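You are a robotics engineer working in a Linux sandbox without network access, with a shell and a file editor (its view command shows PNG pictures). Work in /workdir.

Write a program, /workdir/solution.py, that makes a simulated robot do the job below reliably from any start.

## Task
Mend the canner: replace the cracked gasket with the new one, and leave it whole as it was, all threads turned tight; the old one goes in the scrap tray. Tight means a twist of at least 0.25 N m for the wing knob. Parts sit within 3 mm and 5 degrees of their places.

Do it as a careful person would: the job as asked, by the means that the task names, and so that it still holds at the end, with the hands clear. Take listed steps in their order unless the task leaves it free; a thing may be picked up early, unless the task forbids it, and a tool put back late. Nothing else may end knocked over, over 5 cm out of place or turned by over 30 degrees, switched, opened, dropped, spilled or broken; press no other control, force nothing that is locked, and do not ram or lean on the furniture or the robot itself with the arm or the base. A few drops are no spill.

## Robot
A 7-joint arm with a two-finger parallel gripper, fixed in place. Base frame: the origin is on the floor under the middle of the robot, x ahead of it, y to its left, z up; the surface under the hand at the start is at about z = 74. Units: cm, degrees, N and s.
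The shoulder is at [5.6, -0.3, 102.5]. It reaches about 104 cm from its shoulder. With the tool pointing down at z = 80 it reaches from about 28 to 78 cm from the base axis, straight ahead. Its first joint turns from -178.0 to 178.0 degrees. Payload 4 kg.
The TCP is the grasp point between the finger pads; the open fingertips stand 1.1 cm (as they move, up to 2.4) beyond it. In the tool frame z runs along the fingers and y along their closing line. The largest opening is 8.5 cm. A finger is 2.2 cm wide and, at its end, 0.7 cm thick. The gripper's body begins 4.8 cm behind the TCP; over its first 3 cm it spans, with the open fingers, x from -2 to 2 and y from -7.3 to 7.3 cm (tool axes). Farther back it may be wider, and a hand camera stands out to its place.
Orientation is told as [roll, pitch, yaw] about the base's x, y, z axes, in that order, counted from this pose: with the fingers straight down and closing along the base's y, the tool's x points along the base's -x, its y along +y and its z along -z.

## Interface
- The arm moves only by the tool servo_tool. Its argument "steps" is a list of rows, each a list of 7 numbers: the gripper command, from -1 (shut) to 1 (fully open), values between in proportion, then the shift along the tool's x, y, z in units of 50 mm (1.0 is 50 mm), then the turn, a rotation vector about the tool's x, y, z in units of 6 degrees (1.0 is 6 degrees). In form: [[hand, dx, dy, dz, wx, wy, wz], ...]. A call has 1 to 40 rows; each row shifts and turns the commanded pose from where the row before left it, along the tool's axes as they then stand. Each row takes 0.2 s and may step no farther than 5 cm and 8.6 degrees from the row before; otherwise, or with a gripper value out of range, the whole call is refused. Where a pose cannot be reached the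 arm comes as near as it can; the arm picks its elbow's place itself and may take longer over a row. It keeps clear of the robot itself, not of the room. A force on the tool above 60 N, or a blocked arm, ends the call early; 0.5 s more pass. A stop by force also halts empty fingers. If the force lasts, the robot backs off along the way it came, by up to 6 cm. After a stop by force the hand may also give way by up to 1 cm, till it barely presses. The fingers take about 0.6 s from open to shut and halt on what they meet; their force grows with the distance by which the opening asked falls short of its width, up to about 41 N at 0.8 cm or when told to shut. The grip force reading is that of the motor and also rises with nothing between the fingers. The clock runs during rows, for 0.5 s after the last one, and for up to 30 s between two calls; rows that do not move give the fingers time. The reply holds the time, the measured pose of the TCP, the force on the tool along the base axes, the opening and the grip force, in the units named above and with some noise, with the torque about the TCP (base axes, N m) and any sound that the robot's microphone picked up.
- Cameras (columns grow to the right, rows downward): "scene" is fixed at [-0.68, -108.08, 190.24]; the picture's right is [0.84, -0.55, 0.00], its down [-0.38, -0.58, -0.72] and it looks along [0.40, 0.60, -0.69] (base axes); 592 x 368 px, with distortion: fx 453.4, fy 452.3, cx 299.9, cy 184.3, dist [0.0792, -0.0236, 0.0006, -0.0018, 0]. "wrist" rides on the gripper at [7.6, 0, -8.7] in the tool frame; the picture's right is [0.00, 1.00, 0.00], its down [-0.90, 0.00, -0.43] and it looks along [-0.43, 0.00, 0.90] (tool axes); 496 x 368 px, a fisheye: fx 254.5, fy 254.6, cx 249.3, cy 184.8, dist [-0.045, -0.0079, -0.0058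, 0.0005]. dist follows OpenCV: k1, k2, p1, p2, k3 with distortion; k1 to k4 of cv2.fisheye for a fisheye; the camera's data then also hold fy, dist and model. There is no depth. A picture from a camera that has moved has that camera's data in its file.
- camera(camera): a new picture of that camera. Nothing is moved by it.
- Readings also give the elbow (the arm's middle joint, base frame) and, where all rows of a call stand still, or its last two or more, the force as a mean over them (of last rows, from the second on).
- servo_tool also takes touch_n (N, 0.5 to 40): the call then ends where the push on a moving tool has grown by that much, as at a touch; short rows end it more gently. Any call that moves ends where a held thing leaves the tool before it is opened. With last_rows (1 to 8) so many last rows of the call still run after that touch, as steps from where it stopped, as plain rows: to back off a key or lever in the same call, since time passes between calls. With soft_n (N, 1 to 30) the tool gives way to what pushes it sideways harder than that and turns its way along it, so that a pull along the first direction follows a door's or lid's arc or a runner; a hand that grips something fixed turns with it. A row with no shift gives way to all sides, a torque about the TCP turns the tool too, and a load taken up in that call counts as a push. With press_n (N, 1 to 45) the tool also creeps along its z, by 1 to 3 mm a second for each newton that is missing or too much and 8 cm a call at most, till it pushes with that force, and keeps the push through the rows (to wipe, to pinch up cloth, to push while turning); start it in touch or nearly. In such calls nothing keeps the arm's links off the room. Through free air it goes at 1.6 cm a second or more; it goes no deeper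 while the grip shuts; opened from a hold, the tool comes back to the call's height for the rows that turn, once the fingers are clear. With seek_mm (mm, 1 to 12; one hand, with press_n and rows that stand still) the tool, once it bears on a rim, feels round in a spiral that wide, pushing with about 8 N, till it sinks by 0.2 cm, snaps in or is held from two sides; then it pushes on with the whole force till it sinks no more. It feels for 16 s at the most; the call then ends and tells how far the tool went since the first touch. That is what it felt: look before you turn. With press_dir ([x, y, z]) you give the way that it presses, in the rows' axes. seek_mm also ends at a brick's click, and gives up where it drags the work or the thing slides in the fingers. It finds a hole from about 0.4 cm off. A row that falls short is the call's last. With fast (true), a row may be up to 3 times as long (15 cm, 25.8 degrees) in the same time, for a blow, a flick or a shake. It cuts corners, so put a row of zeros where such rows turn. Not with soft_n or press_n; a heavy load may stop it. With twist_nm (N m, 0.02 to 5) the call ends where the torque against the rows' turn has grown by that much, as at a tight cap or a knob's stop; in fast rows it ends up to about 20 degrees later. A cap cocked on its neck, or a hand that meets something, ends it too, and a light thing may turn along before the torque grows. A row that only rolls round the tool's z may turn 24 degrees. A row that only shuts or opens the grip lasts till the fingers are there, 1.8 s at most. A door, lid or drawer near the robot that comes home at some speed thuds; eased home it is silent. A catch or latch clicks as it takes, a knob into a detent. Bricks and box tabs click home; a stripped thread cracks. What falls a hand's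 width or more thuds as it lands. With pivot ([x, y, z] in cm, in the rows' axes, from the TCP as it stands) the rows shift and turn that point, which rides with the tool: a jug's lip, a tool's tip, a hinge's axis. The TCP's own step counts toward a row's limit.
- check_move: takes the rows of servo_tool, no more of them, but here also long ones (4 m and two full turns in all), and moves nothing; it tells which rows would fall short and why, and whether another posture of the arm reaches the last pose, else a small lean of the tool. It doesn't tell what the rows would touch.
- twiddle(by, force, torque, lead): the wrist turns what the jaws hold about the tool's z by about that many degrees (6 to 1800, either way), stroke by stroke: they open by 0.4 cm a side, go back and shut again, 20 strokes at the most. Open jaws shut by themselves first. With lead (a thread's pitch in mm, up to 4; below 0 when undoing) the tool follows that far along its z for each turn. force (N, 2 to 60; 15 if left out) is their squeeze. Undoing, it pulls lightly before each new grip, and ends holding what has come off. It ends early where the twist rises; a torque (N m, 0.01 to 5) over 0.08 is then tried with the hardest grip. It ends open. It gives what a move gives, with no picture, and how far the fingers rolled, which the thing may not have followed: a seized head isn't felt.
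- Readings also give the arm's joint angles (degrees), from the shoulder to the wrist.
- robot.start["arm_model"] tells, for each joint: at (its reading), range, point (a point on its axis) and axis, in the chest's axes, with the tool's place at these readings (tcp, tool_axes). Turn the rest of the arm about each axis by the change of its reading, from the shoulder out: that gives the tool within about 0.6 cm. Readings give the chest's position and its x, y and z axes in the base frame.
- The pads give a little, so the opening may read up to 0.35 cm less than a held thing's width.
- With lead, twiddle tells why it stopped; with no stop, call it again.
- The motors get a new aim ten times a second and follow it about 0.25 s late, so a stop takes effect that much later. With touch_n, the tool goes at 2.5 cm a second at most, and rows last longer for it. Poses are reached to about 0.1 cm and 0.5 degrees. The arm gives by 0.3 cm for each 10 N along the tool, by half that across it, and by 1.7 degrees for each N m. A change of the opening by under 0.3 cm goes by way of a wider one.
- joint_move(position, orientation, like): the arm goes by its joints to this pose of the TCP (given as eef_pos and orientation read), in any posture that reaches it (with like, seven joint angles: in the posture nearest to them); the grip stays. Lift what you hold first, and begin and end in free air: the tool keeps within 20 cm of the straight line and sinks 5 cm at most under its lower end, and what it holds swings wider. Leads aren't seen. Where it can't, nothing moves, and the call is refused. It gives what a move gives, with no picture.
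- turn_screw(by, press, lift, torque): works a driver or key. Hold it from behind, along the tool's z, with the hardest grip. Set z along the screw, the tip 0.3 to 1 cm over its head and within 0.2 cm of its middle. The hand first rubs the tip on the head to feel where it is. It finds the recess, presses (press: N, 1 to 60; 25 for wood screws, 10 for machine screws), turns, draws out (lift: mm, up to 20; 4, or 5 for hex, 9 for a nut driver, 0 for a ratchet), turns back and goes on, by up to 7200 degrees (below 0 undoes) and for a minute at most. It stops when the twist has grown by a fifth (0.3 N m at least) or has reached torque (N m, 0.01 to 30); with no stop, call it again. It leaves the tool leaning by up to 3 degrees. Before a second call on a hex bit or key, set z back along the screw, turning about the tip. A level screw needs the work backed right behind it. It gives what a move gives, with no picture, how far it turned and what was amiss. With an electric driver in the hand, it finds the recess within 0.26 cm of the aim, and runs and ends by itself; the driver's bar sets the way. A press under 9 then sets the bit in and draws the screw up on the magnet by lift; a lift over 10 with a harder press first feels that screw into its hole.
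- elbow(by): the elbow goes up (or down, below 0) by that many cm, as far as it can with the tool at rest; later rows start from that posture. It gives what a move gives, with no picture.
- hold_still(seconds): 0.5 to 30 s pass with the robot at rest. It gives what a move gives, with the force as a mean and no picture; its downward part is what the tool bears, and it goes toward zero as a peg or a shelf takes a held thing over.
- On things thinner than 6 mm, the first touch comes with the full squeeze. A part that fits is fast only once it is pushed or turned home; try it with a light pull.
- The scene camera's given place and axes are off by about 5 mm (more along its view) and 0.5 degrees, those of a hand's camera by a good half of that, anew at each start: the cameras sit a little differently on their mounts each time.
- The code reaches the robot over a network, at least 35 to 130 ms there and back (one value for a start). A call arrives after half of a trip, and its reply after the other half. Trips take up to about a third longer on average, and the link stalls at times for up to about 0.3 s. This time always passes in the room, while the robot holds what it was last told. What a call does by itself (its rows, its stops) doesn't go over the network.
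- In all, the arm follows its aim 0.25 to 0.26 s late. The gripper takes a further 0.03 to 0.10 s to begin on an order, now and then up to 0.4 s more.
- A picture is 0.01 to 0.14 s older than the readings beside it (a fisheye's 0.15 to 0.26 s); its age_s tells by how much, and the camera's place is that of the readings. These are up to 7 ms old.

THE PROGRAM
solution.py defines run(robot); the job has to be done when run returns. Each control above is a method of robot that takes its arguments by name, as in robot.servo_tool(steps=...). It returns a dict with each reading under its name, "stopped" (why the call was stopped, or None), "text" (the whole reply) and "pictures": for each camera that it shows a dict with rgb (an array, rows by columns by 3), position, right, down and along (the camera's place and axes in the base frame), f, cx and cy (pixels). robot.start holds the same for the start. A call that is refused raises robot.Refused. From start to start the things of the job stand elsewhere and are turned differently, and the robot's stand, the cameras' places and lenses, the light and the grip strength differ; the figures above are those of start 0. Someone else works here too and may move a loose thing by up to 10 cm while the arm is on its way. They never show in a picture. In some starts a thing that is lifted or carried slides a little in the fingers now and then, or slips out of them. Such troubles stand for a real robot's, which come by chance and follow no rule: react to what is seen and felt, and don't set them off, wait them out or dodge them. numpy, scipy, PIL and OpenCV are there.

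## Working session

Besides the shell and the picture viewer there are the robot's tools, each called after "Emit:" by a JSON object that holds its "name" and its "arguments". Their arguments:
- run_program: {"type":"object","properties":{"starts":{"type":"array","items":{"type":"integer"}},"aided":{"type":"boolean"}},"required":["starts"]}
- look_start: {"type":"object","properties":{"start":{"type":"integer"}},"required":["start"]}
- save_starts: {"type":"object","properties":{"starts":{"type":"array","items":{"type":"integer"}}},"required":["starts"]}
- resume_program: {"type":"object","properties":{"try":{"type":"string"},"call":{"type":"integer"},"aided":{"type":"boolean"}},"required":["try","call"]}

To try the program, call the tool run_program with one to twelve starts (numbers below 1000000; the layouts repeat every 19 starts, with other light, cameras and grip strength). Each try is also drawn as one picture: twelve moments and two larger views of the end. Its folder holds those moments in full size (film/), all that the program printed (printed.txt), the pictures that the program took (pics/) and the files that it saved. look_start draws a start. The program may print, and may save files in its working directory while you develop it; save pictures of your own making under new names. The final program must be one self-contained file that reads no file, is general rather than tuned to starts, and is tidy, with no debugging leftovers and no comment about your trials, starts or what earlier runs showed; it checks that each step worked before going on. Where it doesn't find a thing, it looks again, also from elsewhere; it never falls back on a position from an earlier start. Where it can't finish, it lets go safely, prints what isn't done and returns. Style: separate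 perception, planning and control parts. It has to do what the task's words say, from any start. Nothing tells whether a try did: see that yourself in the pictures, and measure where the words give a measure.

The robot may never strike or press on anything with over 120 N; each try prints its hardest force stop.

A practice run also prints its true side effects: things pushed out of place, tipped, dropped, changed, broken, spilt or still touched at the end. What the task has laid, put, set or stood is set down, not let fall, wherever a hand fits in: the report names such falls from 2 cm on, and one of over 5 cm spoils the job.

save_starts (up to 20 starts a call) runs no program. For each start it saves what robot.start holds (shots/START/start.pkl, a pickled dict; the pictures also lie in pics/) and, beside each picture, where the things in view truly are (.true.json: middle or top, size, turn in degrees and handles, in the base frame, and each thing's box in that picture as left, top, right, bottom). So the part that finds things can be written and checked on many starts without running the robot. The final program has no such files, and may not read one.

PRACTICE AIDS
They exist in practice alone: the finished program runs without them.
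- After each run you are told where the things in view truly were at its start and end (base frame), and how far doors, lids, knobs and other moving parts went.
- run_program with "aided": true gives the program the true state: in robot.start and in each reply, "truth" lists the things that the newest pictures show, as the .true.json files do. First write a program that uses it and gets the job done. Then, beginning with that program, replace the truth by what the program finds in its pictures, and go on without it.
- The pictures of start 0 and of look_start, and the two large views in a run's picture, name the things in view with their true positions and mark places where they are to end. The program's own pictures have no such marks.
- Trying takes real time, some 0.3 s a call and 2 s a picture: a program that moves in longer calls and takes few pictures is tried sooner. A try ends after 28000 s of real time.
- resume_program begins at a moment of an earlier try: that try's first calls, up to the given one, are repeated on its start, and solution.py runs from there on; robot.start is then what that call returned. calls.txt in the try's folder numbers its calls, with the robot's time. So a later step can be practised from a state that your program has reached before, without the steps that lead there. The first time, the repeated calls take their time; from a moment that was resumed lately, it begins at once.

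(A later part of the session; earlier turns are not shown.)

```bash
cd /workdir && cat src/f_arm.py src/g_bench.py
```

```text
# =============================================================================
# Control: the arm
# =============================================================================

ROWS_PER_CALL, SHIFT_UNIT, TURN_UNIT, FULL_OPENING = 40, 5.0, 6.0, 8.5
MOST_TURN = 7.5     # in one row
SHUT = 0.0


def tool_step(before, after):
    """The shift and the turn, along the tool's axes, from one pose to the next."""
    axes = axes_of(before) @ TOOL_DOWN
    turn = Rotation.from_matrix(axes.T @ axes_of(after) @ TOOL_DOWN).as_rotvec(degrees=True)
    return axes.T @ (after - before)[:3], turn


def rows_for(change, stride, turn):
    rows = max(np.linalg.norm(change[:3]) / stride, (abs(change[3]) + tilt_of(change)) / turn)
    return max(1, int(np.ceil(rows - 1e-6)))


class Motion:
    """Rows for servo_tool, built on from a commanded pose and opening."""

    def __init__(self, pose, opening):
        self.pose, self.opening = pose, opening
        self.rows, self.aims = [], []

    def step(self, pose):
        shift, turn = tool_step(self.pose, pose)
        row = np.concatenate([[2 * self.opening / FULL_OPENING - 1], shift / SHIFT_UNIT, turn / TURN_UNIT])
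        self.rows.append(np.round(row, 6).tolist())
        self.aims.append((pose, self.opening))
        self.pose = pose
        return self

    def wait(self):
        return self.step(self.pose)

    def fingers(self, opening):
        self.opening = opening
        return self.wait()

    def roll(self, angle, per_row=22.5):
        count = int(np.ceil(abs(angle) / per_row - 1e-6))
        for _ in range(count):
            self.step(turned(self.pose, angle / count))
        return self

    def by(self, change, stride=0.5, turn=MOST_TURN):
        """An even move."""
        count = rows_for(change, stride, turn)
        for _ in range(count):
            self.step(self.pose + change / count)
        return self

    def up(self, dz, stride=0.5):
        return self.by(raised(np.zeros(6), dz), stride)

    def to(self, pose, stride=3.8, turn=MOST_TURN):
        """A straight move that starts and ends gently; the hand leans where it couldn't reach upright."""
        start, change = self.pose, leaning_out(pose) - self.pose
        if np.abs(np.delete(change, 3)).max() < 1e-3:
            return self.roll(change[3], 2.5 * turn)
        lengths = np.array([0.5] + [1.0] * rows_for(change, 1.2 * stride, 1.2 * turn) + [0.5])
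        for part in np.cumsum(lengths) / lengths.sum():
            self.by(leaning_out(start + part * change) - self.pose, 1.2 * stride, MOST_TURN)
        return self


class Arm:
    """Runs motions and keeps the commanded pose (aim) and the latest readings."""

    def __init__(self, robot):
        self.robot, self.optics = robot, Optics()
        self._note(robot.start)
        self.aim, self.asked_opening = self.pose, min(self.opening, FULL_OPENING)

    def _note(self, reply):
        position = np.array(reply["eef_pos"], float)
        axes = Rotation.from_euler("xyz", reply["orientation"], degrees=True).as_matrix()
        self.joints, self.elbow = reply["joint angles"], np.array(reply["elbow"], float)
        self.pose = pose_of(position, axes, azimuth(position) + 180 + self.joints[6])
        self.opening = reply["opening"]
        self.pull = -(reply.get("mean force") or reply["wrist_force"])[2]

    def motion(self):
        return Motion(self.aim, self.asked_opening)

    def run(self, motion, **options):
        """Carries out a motion. Tells whether it ended early on what the options ask for."""
        for first in range(0, len(motion.rows), ROWS_PER_CALL):
            rows = motion.rows[first:first + ROWS_PER_CALL]
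            reply = self.robot.servo_tool(steps=rows, **options)
            self._note(reply)
            self.aim, self.asked_opening = motion.aims[first + len(rows) - 1]
            stopped = reply["stopped"] or ""
            short = any(key.startswith("out of reach") for key in reply)
            astray = np.abs(self.aim - self.pose) > [2, 2, 2, 8, 8, 8]
            if stopped or short or astray.any() or "press_n" in options:
                self.aim = self.pose
            if "left the tool" in stopped:
                raise Dropped()
            if "blocked" in stopped or "limit" in stopped:
                raise Trouble(f"the arm met something ({stopped})")
            if short:
                raise FellShort("a pose is out of the arm's reach")
            if stopped:
                return True
        return False

    def swing(self, pose):
        """Goes by the joints to a pose high above the table, in the posture with most play in each joint."""
        pose = leaning_out(pose)
        angles = Rotation.from_matrix(axes_of(pose)).as_euler("xyz", degrees=True)
        posture = [azimuth(pose), 20, 0, 70, 0, 85, pose[3] - azimuth(pose) - 180]
        reply = self.robot.joint_move(position=pose[:3].tolist(), orientation=angles.tolist(),
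                                      like=np.round(posture, 1).tolist())
        self._note(reply)
        if reply["stopped"]:
            self.aim = self.pose
            raise Trouble(f"the arm met something ({reply['stopped']})")
        self.aim = unwound(pose, self.pose[3])

    @property
    def is_wound_up(self):
        """Whether the first joint points far from the hand, so that it may run into its end."""
        return abs(self.joints[0] - azimuth(self.pose)) > 75

    def raise_elbow(self):
        """Brings back an elbow that has wandered to one side."""
        if abs((self.elbow - SHOULDER) @ heading(azimuth(self.pose) + 90)) > 16:
            self._note(self.robot.elbow(by=20))

    def follow(self, poses, opening=None, stride=3.8, turn=MOST_TURN):
        motion = self.motion()
        if opening is not None:
            motion.opening = opening
        for pose in poses:
            if not np.allclose(leaning_out(pose), motion.pose, atol=0.02):
                motion.to(pose, stride, turn).wait()
        self.run(motion.wait())

    def settle(self, pose, tolerance=0.07, tries=3):
        """Takes out what friction in the joints leaves between the hand and a pose."""
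        for _ in range(tries):
            error = pose - self.pose
            if np.linalg.norm(error[:3]) < tolerance and abs(error[3]) < 0.25:
                return
            self.run(self.motion().by(np.clip(error, -1, 1) * [0.7, 0.7, 0.7, 1, 0, 0]))

    def fingers(self, opening):
        self.run(self.motion().fingers(opening))

    def lower(self, z, touch, stride=0.3):
        """Goes down to a height. Tells whether it touched something on the way."""
        return self.run(self.motion().up(z - self.pose[2], stride), touch_n=touch)

    def look(self):
        return View(self.robot.camera(camera="wrist")["pictures"]["wrist"], self.optics, self.pose, self.opening)


# =============================================================================
# Control: looking for things and handling them
# =============================================================================

# For each kind: the opening before taking it, its width between the pads, the touch that sets it down
# and the opening that lets it go.
Handling = namedtuple("Handling", "opening widths touch release")
HANDLING = dict(lid=Handling(5.0, (1.8, 2.6), 5.0, 5.0),
                gasket=Handling(3.0, (0.6, 1.4), 3.0, 2.4),
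                knob=Handling(4.8, (1.9, 2.7), 2.0, 4.5))
SURVEY_HEIGHT, SURVEY_LEAN = 120.0, -25.0
VIEW_DISTANCE, KNOB_VIEW, LOWEST_VIEW = 15.3, 9.0, 101.0
TABLE_MIDDLE = pose_at((55, 0), TABLE)
HOVER = 4.5     # above a grip


class Bench:
    """Moves the hand among the things and keeps the scene up to date."""

    def __init__(self, robot):
        self.arm = Arm(robot)
        self.things = {}        # their poses, by name
        self.scene = None
        self.overview = []      # the pictures of the last survey
        self.views = []         # the pictures in which a thing was last located
        self.load = None        # the name of the thing in the fingers
        self._hold = None       # its pose and the hand's at one moment

    # --- looking ---

    @property
    def looking_opening(self):
        return FULL_OPENING if self.load is None else SHUT

    def sweep(self, variant=0):
        """Pictures of the whole table from high up; each variant takes them from other places."""
        x, shift = ((46, 0), (42, 8), (50, -7))[variant % 3]
        self.rise(self.looking_opening)
        views = []
        for y in sorted(np.array([-32, -11, 10, 31]) + shift, reverse=bool(self.arm.pose[1] > 0)):
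            self.arm.swing(np.array([x, y, SURVEY_HEIGHT, 180, 0, SURVEY_LEAN]))
            views.append(self.arm.look())
        return views

    def finder(self, name):
        if name in KNOBS:
            return partial(find_loose_knob, grounds=self.scene.grounds(name))
        return {"lid": find_lid, "pot": find_open_pot, "tray": find_tray, "old gasket": find_old_gasket,
                "new gasket": partial(find_gasket, COLOURS["new gasket"])}[name]

    def survey(self):
        """Finds the things that lie on the table, and maps the free room."""
        first = not self.things
        missing = ["lid", "new gasket", "tray"] if first else [n for n, p in self.things.items() if p[2] < RIM - 5]
        for attempt in range(3):
            self.overview = self.sweep(attempt)
            if first:
                self.arm.optics.balance(self.overview)
            for name in list(missing):
                areas = [(self.things[name], 2), (self.things[name], 14)] if name in self.things else []
                for near, reach in areas + [(TABLE_MIDDLE, 75)]:
                    pose = self.finder(name)(self.overview, near, reach)
                    if pose is not None:
                        self.things[name] = pose
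                        missing.remove(name)
                        break
            if not missing:
                break
        if first and missing:
            raise Trouble(f"the {missing[0]} can't be found")
        self.things.setdefault("pot", raised(self.things["lid"], -RING_HEIGHT))
        self.map_table()

    def map_table(self):
        flat = [discs_at(kind_of(name), pose)[:, :3] for name, pose in self.things.items() if pose[2] < RIM - 5]
        grid = grid_of((10, 110), (-85, 85), 1.0)
        before = True if self.scene is None else self.scene.bare
        bare = bare_table(self.overview, grid, self.things["pot"], np.vstack(flat), before)
        self.scene = Scene(grid, bare, self.things)

    def views_over(self, place, z, turns=(0,)):
        pose = plan_viewpoint(self.scene, place, z)
        views = []
        for turn in sorted(turns, key=lambda angle: abs(pose[3] + angle - self.arm.aim[3])):
            self.go(turned(pose, turn), self.looking_opening)
            views.append(self.arm.look())
        return views

    def views_round_canner(self):
        pot = self.things["pot"]
        sides = [pot[:3] + 15 * heading(azimuth(pot) + angle) for angle in (-95, 0, 95)]
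        return [view for side in sides for view in self.views_over(side, LOWEST_VIEW)]

    def locate(self, name, turns=(0,)):
        """Looks at a thing from above, where it was last seen, and failing that from elsewhere."""
        things, find = self.things, self.finder(name)
        for attempt in attempts(5, f"the {name} can't be found"):
            near = things[name]
            height = near[2] + KNOB_VIEW if name in KNOBS else max(near[2] + VIEW_DISTANCE, LOWEST_VIEW)
            self.views = self.views_over(near, height, np.add(turns, 25 * (attempt % 2)))
            for reach in (2, 14):
                pose = find(self.views, near, reach)
                if pose is not None:
                    break
            seen_well = pose is not None and gap(pose, near) < 5 and abs(pose[2] - near[2]) < 5
            for look in (partial(self.sweep, attempt), self.views_round_canner):
                if pose is None:
                    pose = find(look(), pose_at(TABLE_MIDDLE, TABLE, near[3]), 75)
            if pose is not None:
                things[name] = pose
            if seen_well:
                return pose

    def locate_canner(self, calibrate=False):
        """The pose of the pot, from its lid."""
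        lid = self.locate("lid", (-90, 90))
        if abs(lid[2] - LID_SEAT) > 1:
            raise Trouble("the lid isn't on the pot")
        if calibrate:
            more = self.views_over(lid, lid[2] + 12, (30,)) + self.views_over(lid, lid[2] + 21, (-30,))
            self.things["lid"] = lid = calibrate_camera(self.views + more, lid)
        self.things["pot"] = raised(lid, -RING_HEIGHT)
        return self.things["pot"]

    # --- handling ---

    @property
    def load_pose(self):
        return carried(*self._hold, self.arm.pose)

    def hand_for(self, pose):
        """The hand's pose that puts the load at a pose."""
        thing, hand = self._hold
        return carried(hand, thing, pose)

    def rise(self, opening=None):
        with suppress(FellShort):
            self.arm.follow([raised(self.arm.aim, shortfall(self.arm.aim[2], HIGH))], opening)

    def go(self, pose, opening=None):
        """Takes the hand, and its load, clear of all things to a pose."""
        for attempt in attempts(3, "the arm can't reach a place"):
            if self.load is None and (attempt or self.arm.is_wound_up or self.arm.aim[2] >= HIGH):
                self.rise()
                self.arm.swing(raised(pose, shortfall(pose[2], HIGH)))
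            else:
                self.arm.raise_elbow()
            with suppress(FellShort):
                if self.load is None:
                    return self.arm.follow(plan_way(self.scene, self.arm.aim, pose), opening)
                way = plan_way(self.scene, self.arm.aim, pose, (self.load, self.load_pose))
                return self.arm.follow(way, stride=2.8, turn=6.0)

    def close_in(self, way, opening):
        """Brings the open fingers down a way to a grip. Tells whether they got there untouched."""
        self.go(way[0], opening)
        motion = self.arm.motion()
        for pose in way[1:]:
            motion.to(pose, stride=0.6)
        if self.arm.run(motion, touch_n=6):
            self.back_out(way)
            return False
        self.arm.settle(way[-1], tries=2)
        return True

    def back_out(self, way):
        self.arm.follow([pose for pose in way[::-1] if pose[2] > self.arm.pose[2] + 0.5], stride=1.5)

    def take(self, name, hand):
        """Grips a thing. Tells whether the fingers have it."""
        handling = HANDLING[kind_of(name)]
        if not self.close_in([raised(hand, HOVER), hand], handling.opening):
            return False
        self.arm.fingers(SHUT)
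        if not handling.widths[0] < self.arm.opening < handling.widths[1]:
            self.let_go(max(handling.opening, min(self.arm.opening + 1.5, FULL_OPENING)))
            return False
        self.hold(name, self.things[name])
        return True

    def hold(self, name, pose):
        self.load, self._hold = name, (pose, self.arm.pose)

    def lift(self, height):
        self.arm.run(self.arm.motion().up(0.6, 0.3).up(height - 0.6, 1.0).wait())
        self.check_grip()

    def check_grip(self):
        if self.arm.opening < 0.4:
            raise Dropped()

    def look_at_load(self):
        """Measures how the load lies in the fingers. Returns how far it has slid."""
        self.check_grip()
        expected = self.load_pose
        pose = find_held(self.load, self.arm.look(), expected)
        if pose is None:
            return np.inf
        self.hold(self.load, pose)
        return np.linalg.norm((pose - expected)[:3])

    def bring(self, pose, hover=1.0):
        """Carries the load to a pose in the air, allowing for how it lies in the fingers."""
        self.go(self.hand_for(raised(pose, hover)))
        self.look_at_load()
        touch = HANDLING[kind_of(self.load)].touch
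        if not self.arm.run(self.arm.motion().to(self.hand_for(pose), stride=0.45).wait(), touch_n=touch + 2):
            self.arm.settle(self.hand_for(pose))

    def set_down(self, z):
        """Lowers the load till it bears. Returns how far above the height z it then stands."""
        touch = HANDLING[kind_of(self.load)].touch
        self.arm.lower(self.arm.pose[2] + z - 1.3 - self.load_pose[2], touch, stride=0.2)
        self.check_grip()
        return self.load_pose[2] - z

    def put(self, pose):
        """Sets the load down at a pose and lets it go, unless it bears too early or not at all. Tells which."""
        self.bring(raised(pose, 1.0), hover=2.5)
        if not -1.0 < self.set_down(pose[2]) < 0.8:
            self.lift(3.0)
            return False
        name, rest = self.load, self.load_pose
        self.let_go(HANDLING[kind_of(name)].release)
        self.things[name] = pose_at(rest, pose[2], rest[3])
        return True

    def put_away(self, plan):
        """Sets the load down on the table, at a place that plan finds in a scene."""
        tried = {}
        for attempt in attempts(4, f"the {self.load} can't be set down"):
            rest = plan(self.scene.imagining(tried))
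            if rest is None:
                raise Trouble(f"there is no room for the {self.load}")
            if self.put(rest):
                return
            tried[f"obstacle {attempt} knob"] = rest

    def let_go(self, opening):
        self.load = None
        self.arm.run(self.arm.motion().fingers(opening).to(raised(self.arm.aim, HOVER), stride=1.3).wait())

    def lose_load(self):
        """After a slip the thing is to be sought below the hand."""
        if self.load is not None:
            pose = self.load_pose
            over_pot = pose[2] > RIM - 1 and gap(pose, self.things["pot"]) < (15 if self.load in KNOBS else 6)
            self.things[self.load] = pose_at(pose, LID_SEAT if over_pot else TABLE, pose[3])
        self.let_go(HANDLING["knob"].release)

    def take_awkwardly(self, name, way, width):
        """Grips a knob at the end of a way and comes back along it. Tells whether the fingers have the knob."""
        if self.close_in(way, width + FINGER_PLAY):
            self.arm.fingers(SHUT)
            if abs(self.arm.opening - width) < 0.7:
                self.hold(name, self.things[name])
            else:
                self.arm.fingers(max(width, self.arm.opening) + FINGER_PLAY)
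            self.back_out(way)
            self.check_grip()
        return self.load is not None

    def put_awkwardly(self, way):
        """Sets the load on the table at the end of a way, by feel."""
        self.go(way[0])
        touch = HANDLING["knob"].touch
        if not self.arm.run(self.arm.motion().to(raised(way[-1], 1.0), stride=1.0).wait(), touch_n=touch + 2):
            self.arm.lower(way[-1][2] - 1.0, touch, stride=0.15)
        self.things[self.load] = pose_at(self.load_pose, TABLE)
        self.let_go(self.arm.opening + FINGER_PLAY + 0.4)
        self.rise()
```

```bash
cd /workdir && cat src/h_knobs.py src/i_job.py; cat tmp/x_drop.py; cat tmp/trace.py; cat build.sh
```

```text
# =============================================================================
# Control: the wing knobs
# =============================================================================

STROKE_OPENING = 6.4        # the fingers pass round the wings
STROKE_FROM, STROKE_TO = 90, 270    # the hand's yaw, counted from the arm's direction
SNUG, TIGHT = 0.15, 0.40    # N m
THREAD_TURNS = (STUD_TOP - 0.1 - KNOB_SEAT) / PITCH


class Stud:
    """Runs a wing knob up and down one stud, half a turn at a stroke."""

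    def __init__(self, bench, place):
        self.bench, self.arm = bench, bench.arm
        self.place = pose_at(place, KNOB_SEAT)
        self.low, self.high = azimuth(place) + STROKE_FROM, azimuth(place) + STROKE_TO

    def _reach_round_knob(self, middle):
        """Finds the seated knob and puts the open fingers beside its hub, at a yaw near middle."""
        yaw = facing(self.place, self.bench.things["pot"][3], middle=middle)
        hand = pose_at(self.place, KNOB_SEAT + KNOB_GRIP, yaw)
        for attempt in attempts(4, "the hand can't get at a knob"):
            self.bench.go(turned(raised(hand, HOVER), 30 * (attempt % 2)), STROKE_OPENING)
            knob = find_standing_knob(self.arm.look(), self.place, 0.3)
            if knob is not None:
                hand = pose_at(knob, hand[2], facing(knob, knob[3], middle=middle))
                if self.bench.close_in([raised(hand, HOVER), hand], STROKE_OPENING):
                    return

    def _is_on_thread(self):
        """Pulls lightly at the knob in the fingers."""
        for _ in range(6):
            self.arm.run(self.arm.motion().up(0.15).wait().wait())
            if self.arm.pull > 2.0:
                return True
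        return False

    def _regrip(self, axis, rise, yaw):
        """Opens the fingers and swings them round the wings to the start of a stroke."""
        motion = self.arm.motion().fingers(STROKE_OPENING)
        level = pose_at(axis, KNOB_SEAT + KNOB_GRIP + rise, motion.pose[3])
        self.arm.run(motion.by(level - motion.pose).roll(yaw - level[3]))

    def unscrew(self):
        """Ends with the knob in the fingers, off the thread. Returns its pose."""
        self._reach_round_knob(middle=STROKE_FROM + 45)
        axis, turns = self.arm.aim, 0.0
        for stroke in attempts(24, "a knob won't come off its stud"):
            angle = self.high - self.arm.aim[3]
            self.arm.run(self.arm.motion().fingers(SHUT).roll(angle, 22.5 if stroke else 9.0))
            if self.arm.opening < 0.4:
                raise Trouble("the fingers have missed a knob")
            turns += angle / 360
            if turns > THREAD_TURNS - 2.5 and not self._is_on_thread():
                return raised(self.arm.pose, -KNOB_GRIP)
            self._regrip(axis, PITCH * min(turns, THREAD_TURNS), self.low)

    def start_thread(self, feel):
        """Sets the knob in the fingers on the stud and turns it. Tells whether the thread has taken."""
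        bench, arm = self.bench, self.arm
        angle = 280 if feel else 200
        skew = bench.load_pose[3] - arm.pose[3]
        bench.bring(pose_at(self.place, STUD_TOP + 0.5, (self.low + self.high + angle) / 2 + skew))
        bench.set_down(STUD_TOP)
        if feel:
            arm.run(arm.motion().wait().wait(), press_n=8, seek_mm=6)
        knob, hand = bench.load_pose, arm.aim
        motion = arm.motion()
        for part in np.linspace(0, angle, angle // 8 + 1)[1:]:
            motion.step(carried(hand, pose_at(knob, 0), pose_at(knob, 0, -part)))
        arm.run(motion, press_n=4)
        if not self._is_on_thread():
            return False
        self.place, bench.load = pose_at(bench.load_pose, KNOB_SEAT), None
        return True

    def run_down(self):
        """Turns the started knob till it is snug."""
        turns = 0.5
        for _ in attempts(24, "a knob won't come down to its seat"):
            start = self.high + 20 - (self.high + 20 - self.arm.pose[3]) % 180
            self._regrip(self.place, PITCH * max(THREAD_TURNS - turns, 0), start)
            pace = 22.5 if turns < THREAD_TURNS - 1.0 else 8.0
            resisted = self.arm.run(self.arm.motion().fingers(SHUT).roll(self.low - start, pace), twist_nm=SNUG)
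            turns += (start - self.arm.pose[3]) / 360
            if resisted and turns > THREAD_TURNS - 1.5:
                return self.bench.let_go(STROKE_OPENING)

    def tighten(self):
        for _ in attempts(6, "a knob doesn't get tight"):
            self._reach_round_knob(middle=STROKE_TO - 60)
            self.arm.fingers(SHUT)
            gripped = self.arm.opening > HUB_RADIUS
            tight = gripped and self.arm.run(self.arm.motion().roll(-80, 4.0), twist_nm=TIGHT)
            self.bench.let_go(STROKE_OPENING)
            if tight:
                return


# =============================================================================
# The job
# =============================================================================

class Job:
    def __init__(self, robot):
        self.bench = Bench(robot)
        self.arm, self.things = self.bench.arm, self.bench.things
        self.home = self.home_views = None
        self.steps = [("draw the canner within reach", self.draw_canner_near),
                      ("take the knobs off", self.take_knobs_off),
                      ("set the lid aside", self.set_lid_aside),
                      ("put the old gasket in the scrap tray", self.scrap_old_gasket),
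                      ("lay the new gasket on the pot", self.fit_new_gasket),
                      ("put the lid back on", self.fit_lid),
                      ("screw the knobs back on", self.fit_knobs),
                      ("tighten the knobs", self.tighten_knobs),
                      ("slide the canner back to its place", self.return_canner)]

    @property
    def scene(self):
        return self.bench.scene

    @contextmanager
    def minding_slips(self):
        """A slip ends the try at hand; the next one starts by looking for the thing."""
        try:
            yield
        except Dropped:
            self.bench.lose_load()

    # --- the canner ---

    def slide_canner(self, goal, tolerance):
        """Slides the closed canner by its handle. Tells whether it stands within tolerance of the goal."""
        for attempt in range(4):
            pot = self.things["pot"]
            goal = unwound(goal, pot[3])
            if gap(pot, goal) < tolerance and abs(pot[3] - goal[3]) < 6 * tolerance:
                return True
            way = plan_slide(self.scene, goal)
            if way is None:
                return False
            hands = plan_handle_grip([raised(pose, RING_HEIGHT) for pose in [pot] + way])
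            with self.minding_slips():
                if self.bench.take("lid", hands[0]):
                    self.bench.load = None
                    self.drag(hands)
            self.things["lid"] = pose_at(self.arm.pose, LID_SEAT, pot[3] + self.arm.pose[3] - hands[0, 3])
            self.things["pot"] = raised(self.things["lid"], -RING_HEIGHT)
            self.bench.locate_canner()
        return False

    def drag(self, hands):
        motion = self.arm.motion().up(0.4).wait()
        self.arm.run(motion)
        motion = self.arm.motion()
        for hand in hands[1:]:
            motion.to(raised(hand, 0.4), stride=1.0, turn=2.0)
        if not self.arm.run(motion, touch_n=25):
            self.arm.settle(pose_at(hands[-1], self.arm.pose[2], hands[-1, 3]), tolerance=0.1, tries=2)
        self.arm.run(self.arm.motion().up(-0.4))
        self.bench.let_go(HANDLING["lid"].release)

    def draw_canner_near(self):
        self.bench.survey()
        self.home, self.home_views = self.bench.locate_canner(calibrate=True), self.bench.views
        self.bench.map_table()
        for _ in attempts(3, "the canner can't be brought within reach"):
            work = plan_work_place(self.scene)
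            if work is None:
                self.clear_gasket_away()
            elif self.slide_canner(work, tolerance=0.9):
                break
            self.bench.survey()
        self.bench.locate_canner(calibrate=True)

    def return_canner(self):
        seen = find_lid(self.home_views, raised(self.home, RING_HEIGHT), 2, (LID_SEAT,))
        home = self.home if seen is None else raised(seen, -RING_HEIGHT)
        self.bench.survey()
        self.bench.locate_canner()
        if not self.slide_canner(home, tolerance=0.25) and gap(self.things["pot"], home) > 2:
            raise Trouble("the canner can't be slid back")

    # --- the knobs ---

    def stud(self, index):
        return Stud(self.bench, studs_of(self.bench.locate_canner())[index])

    def take_knobs_off(self):
        self.bench.survey()
        for index, name in enumerate(KNOBS):
            stud = self.stud(index)
            reserved = {"resting lid": plan_lid_rest(self.scene)[0]}
            self.bench.hold(name, stud.unscrew())
            for _ in attempts(5, f"the {name} can't be set aside"):
                with self.minding_slips():
                    if self.bench.load or self.take_knob(name):
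                        self.bench.lift(2.0)
                        self.bench.put_away(lambda scene: plan_knob_rest(scene.imagining(reserved), name, stud.place))
                        break
            self.right_knob(name)

    def right_knob(self, name):
        """Sees to it that a loose knob stands on the table, with room round it. Returns the hand's grip at it."""
        failed = []
        for _ in attempts(8, f"the {name} can't be stood up"):
            for turns in ((0,), (-90, 0, 90)):
                self.bench.locate(name, turns)
                hand = plan_knob_grip(self.scene, name)
                if hand is not None:
                    return hand
            way, width = plan_awkward_grip(self.scene, name, failed)
            failed.append(way[-1])
            with self.minding_slips():
                if self.bench.take_awkwardly(name, way, width):
                    failed.pop()
                    knob, hand = self.bench.load_pose, self.arm.pose
                    self.bench.put_awkwardly(plan_righting(self.scene, name, knob, hand, width))

    def take_knob(self, name):
        """Tells whether the knob is in the fingers."""
        self.bench.go(raised(self.right_knob(name), HOVER), HANDLING["knob"].opening)
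        knob = find_standing_knob(self.arm.look(), self.things[name], 0.6)
        if knob is None:
            return False
        self.things[name] = knob
        hand = plan_knob_grip(self.scene, name)
        return hand is not None and self.bench.take(name, hand)

    def fit_knobs(self):
        for index, name in enumerate(KNOBS):
            stud, misses = self.stud(index), 0
            for _ in attempts(9, f"the {name} won't go on its stud"):
                with self.minding_slips():
                    if self.bench.load or self.take_knob(name):
                        self.bench.lift(2.0)
                        if stud.start_thread(feel=misses > 0):
                            break
                        misses += 1
                        if misses % 2 == 0:
                            self.bench.put_away(lambda scene: plan_knob_rest(scene, name, stud.place))
            del self.things[name]
            stud.run_down()

    def tighten_knobs(self):
        for place in studs_of(self.bench.locate_canner()):
            Stud(self.bench, place).tighten()

    # --- the lid ---

    def set_lid_aside(self):
        self.bench.survey()
        self.bench.locate_canner()
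        for _ in attempts(4, "the lid can't be set aside"):
            lid = self.things["lid"]
            if lid[2] < RIM:
                break
            rest = plan_lid_rest(self.scene)[0]
            if rest is None:
                raise Trouble("there is no room for the lid")
            with self.minding_slips():
                if self.bench.take("lid", plan_handle_grip([lid, rest])[0]):
                    self.bench.lift(3.0)
                    self.bench.put_away(lambda scene: plan_lid_rest(scene)[0])
            self.bench.locate("lid")
        self.things["old gasket"] = self.bench.locate("pot", (-90, 90))

    def fit_lid(self):
        for attempt in attempts(5, "the lid won't go over the studs"):
            pot = self.bench.locate("pot", (-90, 90))
            lid = self.bench.locate("lid")
            seat = pose_at(pot, LID_SEAT, lid[3] + wrap(pot[3] - lid[3]))
            with self.minding_slips():
                if self.bench.take("lid", plan_handle_grip([lid, seat])[0]):
                    self.bench.lift(2.0)
                    if self.lower_lid(seat):
                        self.bench.let_go(HANDLING["lid"].release)
                        self.things["lid"] = seat
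                        return
                    self.bench.put_away(lambda scene: plan_rest(scene, "lid", (lid[3],), lid)[0])

    def lower_lid(self, seat):
        """Tells whether the lid has gone over the studs and down on the gasket."""
        for feel in (False, True, True):
            self.bench.bring(raised(seat, STUD_TOP + 0.5 - LID_SEAT))
            height = self.bench.set_down(LID_SEAT)
            if height > 0.5 and feel:
                self.arm.run(self.arm.motion().wait().wait(), press_n=8, seek_mm=4)
                height = self.bench.load_pose[2] - LID_SEAT
            if height < 0.5:
                return True
            self.bench.lift(STUD_TOP + 1.5 - self.bench.load_pose[2] + 0.6)
        return False

    # --- the gaskets ---

    def move_gasket(self, name, goal):
        hand, laid = plan_gasket_move(self.scene, name, goal)
        on_table = self.things[name][2] < RIM - 5
        with self.minding_slips():
            if self.bench.take(name, hand):
                self.bench.lift(3.6 if on_table else 1.5)
                if on_table:
                    self.arm.run(self.arm.motion().by(plan_escape(self.scene, name, self.bench.load_pose), stride=1.5))
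                if not self.bench.put(laid):
                    held = self.bench.load_pose
                    self.bench.put_away(lambda scene: plan_rest(scene, name, (held[3],), held)[0])

    def clear_gasket_away(self):
        self.bench.locate("new gasket")
        rest = plan_gasket_rest(self.scene)
        if rest is None:
            raise Trouble("there is no room to work on the canner")
        self.move_gasket("new gasket", rest)

    def scrap_old_gasket(self):
        for _ in attempts(5, "the old gasket can't be laid in the tray"):
            tray = self.bench.locate("tray")
            gasket = self.bench.locate("old gasket")
            if gasket[2] < RIM - 5 and gap(gasket, tray) < TRAY_HALF - RING_OUTER:
                break
            self.move_gasket("old gasket", raised(tray, TRAY_FLOOR))
        del self.things["old gasket"]

    def fit_new_gasket(self):
        name = "new gasket"
        for attempt in attempts(6, "the new gasket won't lie true on the pot"):
            pot = self.bench.locate("pot", (-90, 90))
            gasket = find_gasket(COLOURS[name], self.bench.views, pot, 5, (RIM,))
            if gasket is not None and gap(gasket, pot) < 0.14 + 0.025 * attempt:
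                break
            self.things[name] = self.bench.locate(name) if gasket is None else gasket
            self.move_gasket(name, pot)
        del self.things[name]

    # --- the whole ---

    def perform(self):
        while self.steps:
            self.steps[0][1]()
            self.steps.pop(0)

    def withdraw(self):
        """Sets down what is held and takes the hand clear."""
        if self.bench.load is not None:
            self.arm.lower(TABLE + 2.5, touch=4, stride=0.5)
        if self.arm.asked_opening == SHUT:
            self.bench.let_go(min(self.arm.opening + 2.5, FULL_OPENING))
        self.bench.rise()


def run(robot):
    job = Job(robot)
    try:
        job.perform()
        print("The gasket is replaced, the knobs are tight and the canner is back in its place.")
    except (Trouble, Dropped, robot.Refused) as trouble:
        print(f"Stopped: {trouble}. Not done: {'; '.join(name for name, _ in job.steps)}.")
    try:
        job.withdraw()
    except (Trouble, Dropped, robot.Refused) as trouble:
        print(f"The hand couldn't withdraw: {trouble}.")


def drop_test(self):
    bench, arm = self.bench, self.arm
    rng = np.random.default_rng(int(abs(self.home[0] * 1000)) + SEED)
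    self.bench.survey()
    def recover(name):
        bench.lose_load(); t = _S['last']['clock']
        try: self.right_knob(name); log('RESULT ok', name, round(_S['last']['clock'] - t))
        except Trouble as e:
            log('RESULT trouble', name, e)
            if bench.load: self.withdraw()
            return False
        return True
    good = []
    for index, name in enumerate(KNOBS):
        stud = self.stud(index)
        bench.hold(name, stud.unscrew())
        arm.run(arm.motion().by(np.array([*(rng.uniform(0.3, 0.7) * heading(rng.uniform(0, 360)))[:2], rng.uniform(0.2, 2.0), 0, 0, 0])).wait())
        log('DROPPED', index, stud.place)
        if recover(name): good.append(name)
    for name in good[:2]:
        if self.take_knob(name):
            bench.lift(3.5)
            arm.run(arm.motion().by(np.array([0, 0, 0, 0, *(40 * heading(arm.aim[3] + rng.choice([0, 180])))[:2]]) * [1, 1, 1, 1, 1, 1] + [0, 0, 3, 0, 0, 0]).wait())
            log('DROPPED', name); recover(name)
SEED = 1
_init = Job.__init__
def _new_init(self, robot):
    _init(self, robot); self.steps = [self.steps[0], ('drop test', lambda: drop_test(self))]
Job.__init__ = _new_init


# ---------------- development tracing (not part of the final program) ----------------
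import builtins, faulthandler, os, pickle, time, traceback
np.set_printoptions(precision=2, suppress=True, linewidth=250)
_log = open('log.txt', 'w', buffering=1)
_S = dict(n=0, truth=[], last=None, depth=0, pics=0, job=None)
def log(*a): builtins.print(*a, file=_log)
def _fmt(x):
    if isinstance(x, np.ndarray): return np.array2string(x, separator=',').replace(' ', '').replace('\n', '') if x.size <= 18 else f'array{x.shape}'
    if isinstance(x, (float, np.floating)): return f'{x:.2f}'
    if isinstance(x, View): return f'v{x.number}'
    if isinstance(x, Fit): return f'Fit({_fmt(x.pose)} sup={x.support:.2f})'
    if isinstance(x, (Outline, Patch)): return type(x).__name__
    if isinstance(x, (list, tuple)): return '[' + ' '.join(_fmt(y) for y in x[:6]) + ']'
    if isinstance(x, (str, int, bool, np.bool_, type(None))): return str(x)
    return '.'
def _brief(r):
    ab = {'clock': 't', 'eef_pos': 'p', 'orientation': 'o', 'wrist_force': 'F', 'mean force': 'mF', 'ft_torque': 'T', 'opening': 'w', 'finger_force': 'g'}
    s = ' '.join(f'{ab[k]}={str(r[k]).replace(" ", "")}' for k in ab if r.get(k) is not None)
    for k in r:
        if 'sound' in k or 'heard' in k or 'since' in k: s += f' {k}={r[k]}'
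        if k.startswith('out of reach'): s += f' SHORT<{r[k]}>'
    s += ' j=' + str([round(a) for a in r['joint angles']]).replace(' ', '')
    return s + (f' STOP<{r["stopped"][:75]}>' if r.get('stopped') else '')
def _truth(r):
    out = []
    for t in r.get('truth') or []:
        if 'centre' in t:
            c = np.array(t['centre'], float)
            if t['name'] in ('canner lid', 'canner pot'): c = c - 1.5 * heading(t['yaw'] + 90.0)
            out.append(f"{t['name'].split()[-1][:4] if t['name'] != 'cracked gasket' else 'old'}({c[0]:.1f},{c[1]:.1f},{t['foot_top_z'][0]},{t['yaw']:.0f}{',T' + str(t['tilt']) if t.get('tilt') else ''})")
    return ' '.join(out)
class _Robot:
    def __init__(s, robot):
        s._r, s.Refused = robot, robot.Refused
        s.start = robot.start if 'eef_pos' in robot.start else robot.hold_still(seconds=0.5)
        _S['last'] = s.start; _S['keys'] = set(s.start); _S['tr'] = ''
    def __getattr__(s, name):
        def call(**kw):
            faulthandler.dump_traceback_later(400, exit=True, file=_log)
            r = getattr(s._r, name)(**kw)
            _S['n'] += 1
            if name == 'camera':
                _S['pics'] += 1
                pic = dict(r['pictures'][kw['camera']]); pic.pop('rgb')
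                _S['pic'] = dict(r, state={k: v for k, v in _S['last'].items() if k != 'truth'})
            else: _S['last'] = r
            new = set(r) - _S['keys']; _S['keys'] |= new
            log(f"{'  ' * _S['depth']}#{_S['n']}", f"v{_S['pics']}" if name == 'camera' else f"{name[:2]}{len(kw.get('steps', []))}",
                *[f'{k}={v}' for k, v in kw.items() if k not in ('steps', 'camera', 'position', 'orientation', 'like')], _brief(r) if name != 'camera' else '', ('NEW ' + str(new)) if new else '')
            t = _truth(r)
            if t and (name == 'camera' or r.get('stopped')): log(f"{'  ' * _S['depth']}   TRUE", t)
            return r
        return call
def _traced(f, label, quiet=False):
    def g(*a, **k):
        if not quiet: log(f"{'  ' * _S['depth']}> {label}", *[_fmt(x) for x in a if _fmt(x) != '.'], *[f'{n}={_fmt(x)}' for n, x in k.items()])
        _S['depth'] += not quiet; t0 = time.process_time()
        try: r = f(*a, **k)
        except BaseException as e:
            _S['depth'] -= not quiet; log(f"{'  ' * _S['depth']}! {label}: {type(e).__name__} {e}"); raise
        _S['depth'] -= not quiet
        if quiet: log(f"{'  ' * _S['depth']}= {label}", *[_fmt(x) for x in a if _fmt(x) != '.' and 'Patch' not in _fmt(x)][:(1 if label == 'fit_knob' else 4)], '->', _fmt(r), f'({time.process_time() - t0:.1f}s)' if time.process_time() - t0 > 0.5 else '')
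        elif r is not None: log(f"{'  ' * _S['depth']}< {label}", _fmt(r))
        return r
    return g
for _n in ('search', 'fit_outline', 'fit_knob', 'plan_work_place', 'plan_knob_rest', 'plan_gasket_move', 'plan_gasket_rest', 'plan_escape', 'plan_knob_grip', 'plan_awkward_grip', 'plan_righting'):
    globals()[_n] = _traced(globals()[_n], _n, True)
for _c, _skip in ((Job, ('perform', 'minding_slips')), (Stud, ('_regrip',)), (Bench, ('go', 'finder', 'back_out', 'hand_for', 'hold', 'check_grip', 'views_over', 'sweep', 'rise', 'map_table'))):
    for _n, _f in list(vars(_c).items()):
        if callable(_f) and _n not in _skip and _n != '__init__': setattr(_c, _n, _traced(_f, _n))
_look = Arm.look
def _look_saving(self):
    v = _look(self); v.number = _S['pics']
    pickle.dump(dict(_S['pic'], mount=self.optics.mount, gains=self.optics.gains), open(f"v{v.number}.pkl", 'wb'))
    return v
Arm.look = _look_saving
_calibrate = calibrate_camera
def calibrate_camera(views, lid):
    r = _calibrate(views, lid); log('MOUNT', views[0].optics.mount, 'gains', views[0].optics.gains); return r
def _perform(self):
    _S['job'] = self
    while self.steps:
        log(f"STEP {self.steps[0][0]} at call {_S['n']} t={_S['last']['clock']}")
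        if self.scene is not None:
            for v in self.home_views + self.bench.views: v._maps = {}
            pickle.dump(dict(left=len(self.steps), things=self.things, maps=(self.scene.bare, self.scene.grid, self.scene._footing, self.scene._strangers), optics=vars(self.arm.optics), aim=self.arm.aim,
                             home=self.home, home_views=[v.number for v in self.home_views]), open(f"state{_S['n']}.pkl", 'wb'))
        self.steps[0][1]()
        self.steps.pop(0)
Job.perform = _perform
_run = run
def run(robot):
    faulthandler.dump_traceback_later(400, exit=True, file=_log)
    try: _run(_Robot(robot))
    except BaseException:
        log(traceback.format_exc()); raise
    finally: faulthandler.cancel_dump_traceback_later()
    log('END', 'left', [n for n, _ in _S['job'].steps], 't', _S['last']['clock'], 'calls', _S['n'], 'pics', _S['pics'])
#!/bin/bash
# build.sh [dev [extra file]]
cd /workdir
cat src/[a-z]_*.py > solution.py
if [ "$1" = dev ]; then cat tmp/trace.py >> solution.py; [ -n "$2" ] && cat "$2" >> solution.py; fi
python3 -c "import ast,sys; ast.parse(open('solution.py').read())" && wc -l solution.py
```

```bash
cd /workdir && cat tmp/lg.sh; for r in 41 54 45; do echo "=== $r"; grep -n -B14 -A1 "put_awkwardly: Trouble" runs/022_start$r/log.txt | cut -c1-330 | head -60; done
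```

```text
#!/bin/bash
# lg.sh run from to : compact log between two patterns
sed -n "/$2/,/$3/p" /workdir/runs/$1/log.txt | grep -v "= search" | sed -e 's/ F=\[[^]]*\]\( mF\)/\1/; s/^ *//; s/ j=\[[^]]*\]//; s/STOP<stopped in row \([0-9]*\): \(.\{0,32\}\)[^>]*>/STOP<\1 \2>/; s/ NEW {.*//' | cut -c1-${W:-210}
=== 41
636-      #299 se40 t=859.7 p=[65.24,-11.8,107.08] o=[-0.1,-0.1,109.4] F=[0.2,0.0,-1.5] T=[-0.02,0.01,0.0] w=3.77 g=0.1 j=[-20,47,-31,35,23,102,-68] 
637-      #300 se9 t=862.1 p=[65.34,-11.6,106.99] o=[-0.1,-0.1,80.1] F=[0.2,-0.5,-0.2] mF=[0.14,0.2,0.07] T=[-0.02,0.04,0.0] w=3.77 g=0.1 j=[-19,47,-28,35,20,101,-97] 
638-      #301 se25 touch_n=6 t=868.6 p=[65.27,-11.48,92.73] o=[0.0,-0.1,79.6] F=[-0.3,-0.3,0.4] T=[-0.03,0.0,-0.02] w=3.77 g=0.0 j=[-23,48,-27,59,20,77,-101] 
639-      #302 se1 t=869.4 p=[65.31,-11.63,92.86] o=[-0.1,-0.1,79.6] F=[0.8,0.1,0.4] T=[-0.01,0.0,-0.01] w=3.77 g=0.0 j=[-23,48,-27,59,20,77,-101] 
640-      #303 se1 t=870.2 p=[65.37,-11.66,92.88] o=[-0.1,-0.1,79.6] F=[-0.3,0.3,0.4] T=[0.01,-0.04,0.01] w=3.77 g=0.0 j=[-23,48,-27,58,20,77,-101] 
641-    < close_in True
642-    #304 se1 t=871.2 p=[65.32,-11.67,92.76] o=[-0.1,-0.1,79.6] F=[0.3,-0.7,0.4] mF=[-0.17,0.05,-0.15] T=[-0.01,-0.02,0.01] w=2.24 g=35.2 j=[-23,48,-27,59,20,77,-101] 
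643-    #305 se16 t=874.9 p=[65.27,-11.59,107.01] o=[0.0,-0.1,79.6] F=[0.5,0.0,-0.6] mF=[0.03,0.12,0.21] T=[-0.01,-0.02,-0.03] w=2.24 g=34.9 j=[-19,46,-27,35,19,101,-97] 
644-  < take_awkwardly True
645-  = plan_righting third knob [65.04,-12.94,104.59,-124.35,-38.12,3.94] [65.27,-11.59,107.01,79.6,0.1,-0.02] 2.42 -> [[36.,-27.,107.,138.2,23.33,26.09] [36.,-27.,76.96,138.2,23.33,26.09] [36.,-27.,76.96,138.2,23.33,26.09]] 
646-  > put_awkwardly [[36.,-27.,107.,138.2,23.33,26.09] [36.,-27.,76.96,138.2,23.33,26.09] [36.,-27.,76.96,138.2,23.33,26.09]]
647-    #306 se18 t=878.9 p=[39.42,-25.37,107.18] o=[3.9,-29.8,130.6] F=[0.7,-0.2,0.1] T=[-0.01,-0.03,0.06] w=2.19 g=34.9 SHORT<row 14 (row 14: joint 6 at its end (1 is at the shoulder); short by 0.6 cm and 2.0 degrees)> j=[-43,39,-10,54,3,117,-15] 
648-    #307 se10 t=879.8 p=[38.85,-25.69,107.37] o=[2.9,-30.2,132.1] F=[-0.4,0.8,-0.2] T=[-0.02,0.03,0.0] w=2.19 g=35.1 SHORT<row 2 (row 2: joint 6 at its end (1 is at the shoulder); short by 1.2 cm and 3.0 degrees)> j=[-44,39,-11,54,3,118,-13] 
649-    #308 se10 t=880.8 p=[38.43,-25.94,107.47] o=[2.9,-30.3,132.6] F=[0.3,0.3,-0.3] T=[0.0,0.01,0.01] w=2.19 g=34.2 SHORT<row 2 (row 2: joint 6 at its end (1 is at the shoulder); short by 1.0 cm and 3.0 degrees)> j=[-44,38,-11,55,3,118,-12] 
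650:  ! put_awkwardly: Trouble the arm can't reach a place
651-! right_knob: Trouble the arm can't reach a place
=== 54
638-    > close_in [[55.15,-17.04,107.,170.8,-7.2,-44.42] [55.15,-17.04,79.39,170.8,-7.2,-44.42] [58.29,-17.55,76.2,170.8,-7.2,-44.42]] 6.20
639-      #299 se40 t=873.1 p=[55.56,-17.17,107.1] o=[-7.2,40.8,160.0] F=[0.7,-0.5,-0.4] T=[-0.02,-0.01,-0.01] w=6.23 g=0.1 j=[17,7,48,112,-39,29,40] 
640-      #300 se5 t=874.7 p=[55.07,-17.15,107.15] o=[0.2,45.1,171.1] F=[-0.3,0.3,-0.5] mF=[0.04,-0.14,0.09] T=[0.01,0.0,-0.03] w=6.23 g=0.1 j=[14,4,44,116,-46,24,56] 
641-      #301 se40 touch_n=6 t=886.5 p=[55.11,-17.03,79.72] o=[0.2,45.0,171.1] F=[0.4,-0.5,-0.6] T=[0.02,-0.01,-0.02] w=6.23 g=0.1 j=[3,50,40,134,-141,57,144] 
642-      #302 se10 touch_n=6 t=889.3 p=[58.29,-17.55,76.24] o=[0.2,45.1,171.1] F=[1.1,-0.3,0.1] T=[0.03,0.01,-0.04] w=6.23 g=0.0 j=[2,56,38,128,-144,56,143] 
643-    < close_in True
644-    #303 se1 t=891.0 p=[58.23,-17.58,76.28] o=[0.1,45.1,171.0] F=[0.1,-0.6,0.5] mF=[-0.25,0.13,0.15] T=[0.01,0.02,0.02] w=4.95 g=24.5 j=[2,56,38,128,-144,56,143] 
645-    #304 se26 t=896.9 p=[55.07,-17.16,107.08] o=[0.1,45.1,171.0] F=[-0.2,1.0,-0.8] mF=[-0.35,-0.23,-0.16] T=[0.0,0.04,-0.01] w=4.95 g=24.6 j=[13,4,43,116,-46,24,57] 
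646-  < take_awkwardly True
647-  = plan_righting third knob [57.38,-17.98,106.01,-93.93,-36.84,-82.65] [55.07,-17.16,107.08,170.96,-7.16,-44.53] 4.90 -> [[52.,29.,107.,212.12,-18.61,29.64] [52.,29.,77.03,212.12,-18.61,29.64] [52.,29.,77.03,212.12,-18.61,29.64]] 
648-  > put_awkwardly [[52.,29.,107.,212.12,-18.61,29.64] [52.,29.,77.03,212.12,-18.61,29.64] [52.,29.,77.03,212.12,-18.61,29.64]]
649-    #305 se19 t=901.6 p=[51.86,27.48,107.04] o=[1.0,-16.4,-149.1] F=[-0.1,-0.5,0.0] T=[-0.01,0.0,0.03] w=4.95 g=24.9 SHORT<row 17 (row 17: joint 6 at its end (1 is at the shoulder); short by 1.3 cm and 2.0 degrees)> j=[32,48,5,30,-2,118,2] 
650-    #306 se9 t=902.7 p=[51.77,27.92,106.93] o=[0.8,-15.8,-148.5] F=[0.8,-0.6,0.2] T=[0.02,0.01,0.01] w=4.95 g=24.7 SHORT<row 2 (row 2: joint 6 at its end (1 is at the shoulder); short by 0.6 cm and 1.0 degrees)> j=[32,48,1,31,0,117,0] 
651-    #307 se9 t=904.8 p=[51.9,28.4,107.03] o=[0.2,-15.5,-148.4] F=[0.5,0.1,-0.2] T=[0.0,0.01,0.0] w=4.95 g=24.4 SHORT<row 7 (row 7: joint 6 at its end (1 is at the shoulder); short by 0.4 cm and 2.0 degrees)> j=[28,49,-15,29,10,118,-4] 
652:  ! put_awkwardly: Trouble the arm can't reach a place
653-! right_knob: Trouble the arm can't reach a place
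=== 45
244-    > close_in [[67.83,9.56,107.,256.18,0.,0.] [67.83,9.56,97.27,256.18,0.,-0.] [67.83,9.56,92.77,256.18,0.,-0.]] 3.70
245-      #114 se40 t=297.6 p=[67.89,9.69,107.09] o=[0.2,-0.1,-115.9] F=[-0.9,-0.6,-0.1] T=[0.01,0.01,0.02] w=3.75 g=0.1 j=[12,50,15,24,-12,106,58] 
246-      #115 se5 t=299.2 p=[67.84,9.5,107.15] o=[0.1,-0.1,-103.9] F=[0.3,-0.1,1.0] mF=[0.19,0.29,0.25] T=[-0.01,0.0,-0.02] w=3.75 g=0.2 j=[11,50,13,24,-10,106,70] 
247-      #116 se25 touch_n=6 t=305.8 p=[67.87,9.63,92.79] o=[0.1,-0.1,-103.9] F=[0.3,-0.4,-0.7] T=[-0.01,-0.02,0.0] w=3.75 g=0.0 j=[14,49,13,53,-10,79,73] 
248-      #117 se1 t=306.6 p=[67.81,9.52,92.77] o=[0.1,-0.1,-103.9] F=[0.0,-0.6,-0.5] T=[0.0,0.0,-0.03] w=3.75 g=0.2 j=[14,49,13,53,-10,79,73] 
249-    < close_in True
250-    #118 se1 t=307.5 p=[67.82,9.52,92.79] o=[0.1,-0.1,-103.4] F=[-0.5,-0.4,0.5] mF=[0.02,0.07,0.01] T=[0.03,-0.02,-0.02] w=2.42 g=29.0 j=[14,49,13,53,-10,79,73] 
251-    #119 se16 t=311.3 p=[67.82,9.52,106.99] o=[0.1,-0.1,-103.4] F=[-0.3,0.4,0.3] mF=[-0.13,-0.32,-0.24] T=[0.0,-0.02,0.02] w=2.42 g=28.5 j=[11,50,12,25,-10,106,71] 
252-  < take_awkwardly True
253-  = plan_righting first knob [68.15,10.84,104.5,76.11,34.51,-8.74] [67.82,9.52,106.99,256.6,-0.12,-0.07] 2.40 -> [[52.,-21.,107.,180.56,-0.34,35.] [52.,-21.,76.94,180.56,-0.34,35.] [52.,-21.,76.94,180.56,-0.34,35.]] 
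254-  > put_awkwardly [[52.,-21.,107.,180.56,-0.34,35.] [52.,-21.,76.94,180.56,-0.34,35.] [52.,-21.,76.94,180.56,-0.34,35.]]
255-    #120 se19 t=314.0 p=[60.06,-5.29,106.96] o=[-9.3,-12.1,-139.2] F=[-0.4,1.4,-0.8] T=[0.01,0.0,-0.04] w=2.42 g=28.8 SHORT<row 9 (row 9: joint 6 at its end (1 is at the shoulder); short by 1.6 cm and 4.0 degrees)> j=[-4,49,4,29,0,117,46] NEW {'out of reach, approached as far as the arm can'}
256-    #121 se16 t=315.8 p=[59.4,-6.19,107.05] o=[-8.9,-13.4,-141.6] F=[-0.9,-0.7,-0.1] T=[0.05,0.0,0.0] w=2.42 g=29.3 SHORT<row 6 (row 6: joint 6 at its end (1 is at the shoulder); short by 1.8 cm and 5.0 degrees)> j=[-4,48,5,30,0,117,45] 
257-    #122 se16 t=316.8 p=[58.91,-7.26,107.08] o=[-8.9,-14.0,-144.1] F=[-0.2,0.4,-0.3] T=[0.0,0.02,-0.01] w=2.42 g=29.0 SHORT<row 2 (row 2: joint 6 at its end (1 is at the shoulder); short by 1.6 cm and 4.0 degrees)> j=[-4,48,10,31,-4,118,45] 
258:  ! put_awkwardly: Trouble the arm can't reach a place
259-! right_knob: Trouble the arm can't reach a place
--
991-      #448 se40 t=1311.3 p=[54.86,22.71,107.08] o=[-4.7,41.9,-161.9] F=[0.2,-1.1,-0.3] T=[0.0,0.01,-0.01] w=6.1 g=0.1 j=[18,7,-8,110,3,21,-7] 
992-      #449 se4 t=1312.7 p=[54.64,22.62,107.07] o=[0.1,45.0,-154.8] F=[-0.1,-0.4,-0.2] mF=[0.03,-0.28,-0.12] T=[0.0,0.03,-0.02] w=6.1 g=0.0 j=[17,6,-9,113,3,16,-3] 
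993-      #450 se40 touch_n=6 t=1324.4 p=[54.63,22.56,79.69] o=[0.1,45.0,-154.8] F=[0.6,0.0,0.4] T=[-0.01,-0.03,0.02] w=6.1 g=0.0 j=[28,44,4,132,4,-40,-4] 
994-      #451 se10 touch_n=6 t=1327.2 p=[57.48,23.86,76.1] o=[0.1,45.0,-154.8] F=[0.3,0.2,-0.6] T=[0.05,0.03,0.03] w=6.1 g=0.1 j=[28,50,4,125,4,-41,-5] 
995-      #452 se1 t=1327.9 p=[57.39,24.03,76.19] o=[0.1,45.0,-154.8] F=[0.2,-0.7,-0.9] T=[0.01,0.03,-0.03] w=6.1 g=0.0 j=[28,50,4,125,3,-40,-5] 
996-    < close_in True
997-    #453 se1 t=1329.4 p=[57.36,24.01,76.29] o=[0.0,45.2,-154.8] F=[0.0,0.0,3.0] mF=[-0.38,-0.17,1.79] T=[0.03,-0.02,0.03] w=4.91 g=28.4 j=[28,50,4,126,3,-41,-5] 
998-    #454 se26 t=1335.2 p=[54.6,22.59,107.05] o=[0.0,45.1,-154.8] F=[0.4,-0.3,-0.5] mF=[-0.03,0.36,0.02] T=[0.02,0.0,0.01] w=4.91 g=28.7 j=[16,6,-10,113,3,15,-2] 
999-  < take_awkwardly True
1000-  = plan_righting third knob [57.48,23.9,105.97,-43.42,39.1,-81.75] [54.6,22.59,107.05,205.2,19.2,-40.81] 4.76 -> [[42.,41.,107.,228.56,-26.24,23.17] [42.,41.,77.62,228.56,-26.24,23.17] [42.,41.,77.62,228.56,-26.24,23.17]] 
1001-  > put_awkwardly [[42.,41.,107.,228.56,-26.24,23.17] [42.,41.,77.62,228.56,-26.24,23.17] [42.,41.,77.62,228.56,-26.24,23.17]]
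1002-    #455 se16 t=1339.0 p=[42.51,40.19,106.81] o=[0.9,-15.4,-132.7] F=[0.0,0.1,-0.6] T=[-0.03,0.0,0.0] w=4.91 g=29.1 SHORT<row 14 (row 14: joint 6 at its end (1 is at the shoulder); short by 0.8 cm and 2.0 degrees)> j=[48,49,1,29,0,118,0] 
1003-    #456 se9 t=1340.8 p=[42.22,40.36,107.05] o=[0.6,-15.2,-132.0] F=[0.4,0.7,0.0] T=[0.03,-0.05,0.02] w=4.91 g=28.9 SHORT<row 6 (row 6: joint 6 at its end (1 is at the shoulder); short by 0.3 cm and 2.0 degrees)> j=[47,49,-5,29,4,118,-1] 
1004-    #457 se9 t=1341.8 p=[42.19,40.49,107.26] o=[0.4,-14.8,-132.0] F=[0.7,-0.3,-0.1] T=[0.02,-0.03,-0.01] w=4.91 g=28.3 SHORT<row 2 (row 2: joint 6 at its end (1 is at the shoulder); short by 0.4 cm and 2.0 degrees)> j=[47,49,-5,29,4,117,-1] 
1005:  ! put_awkwardly: Trouble the arm can't reach a place
1006-! right_knob: Trouble the arm can't reach a place
```

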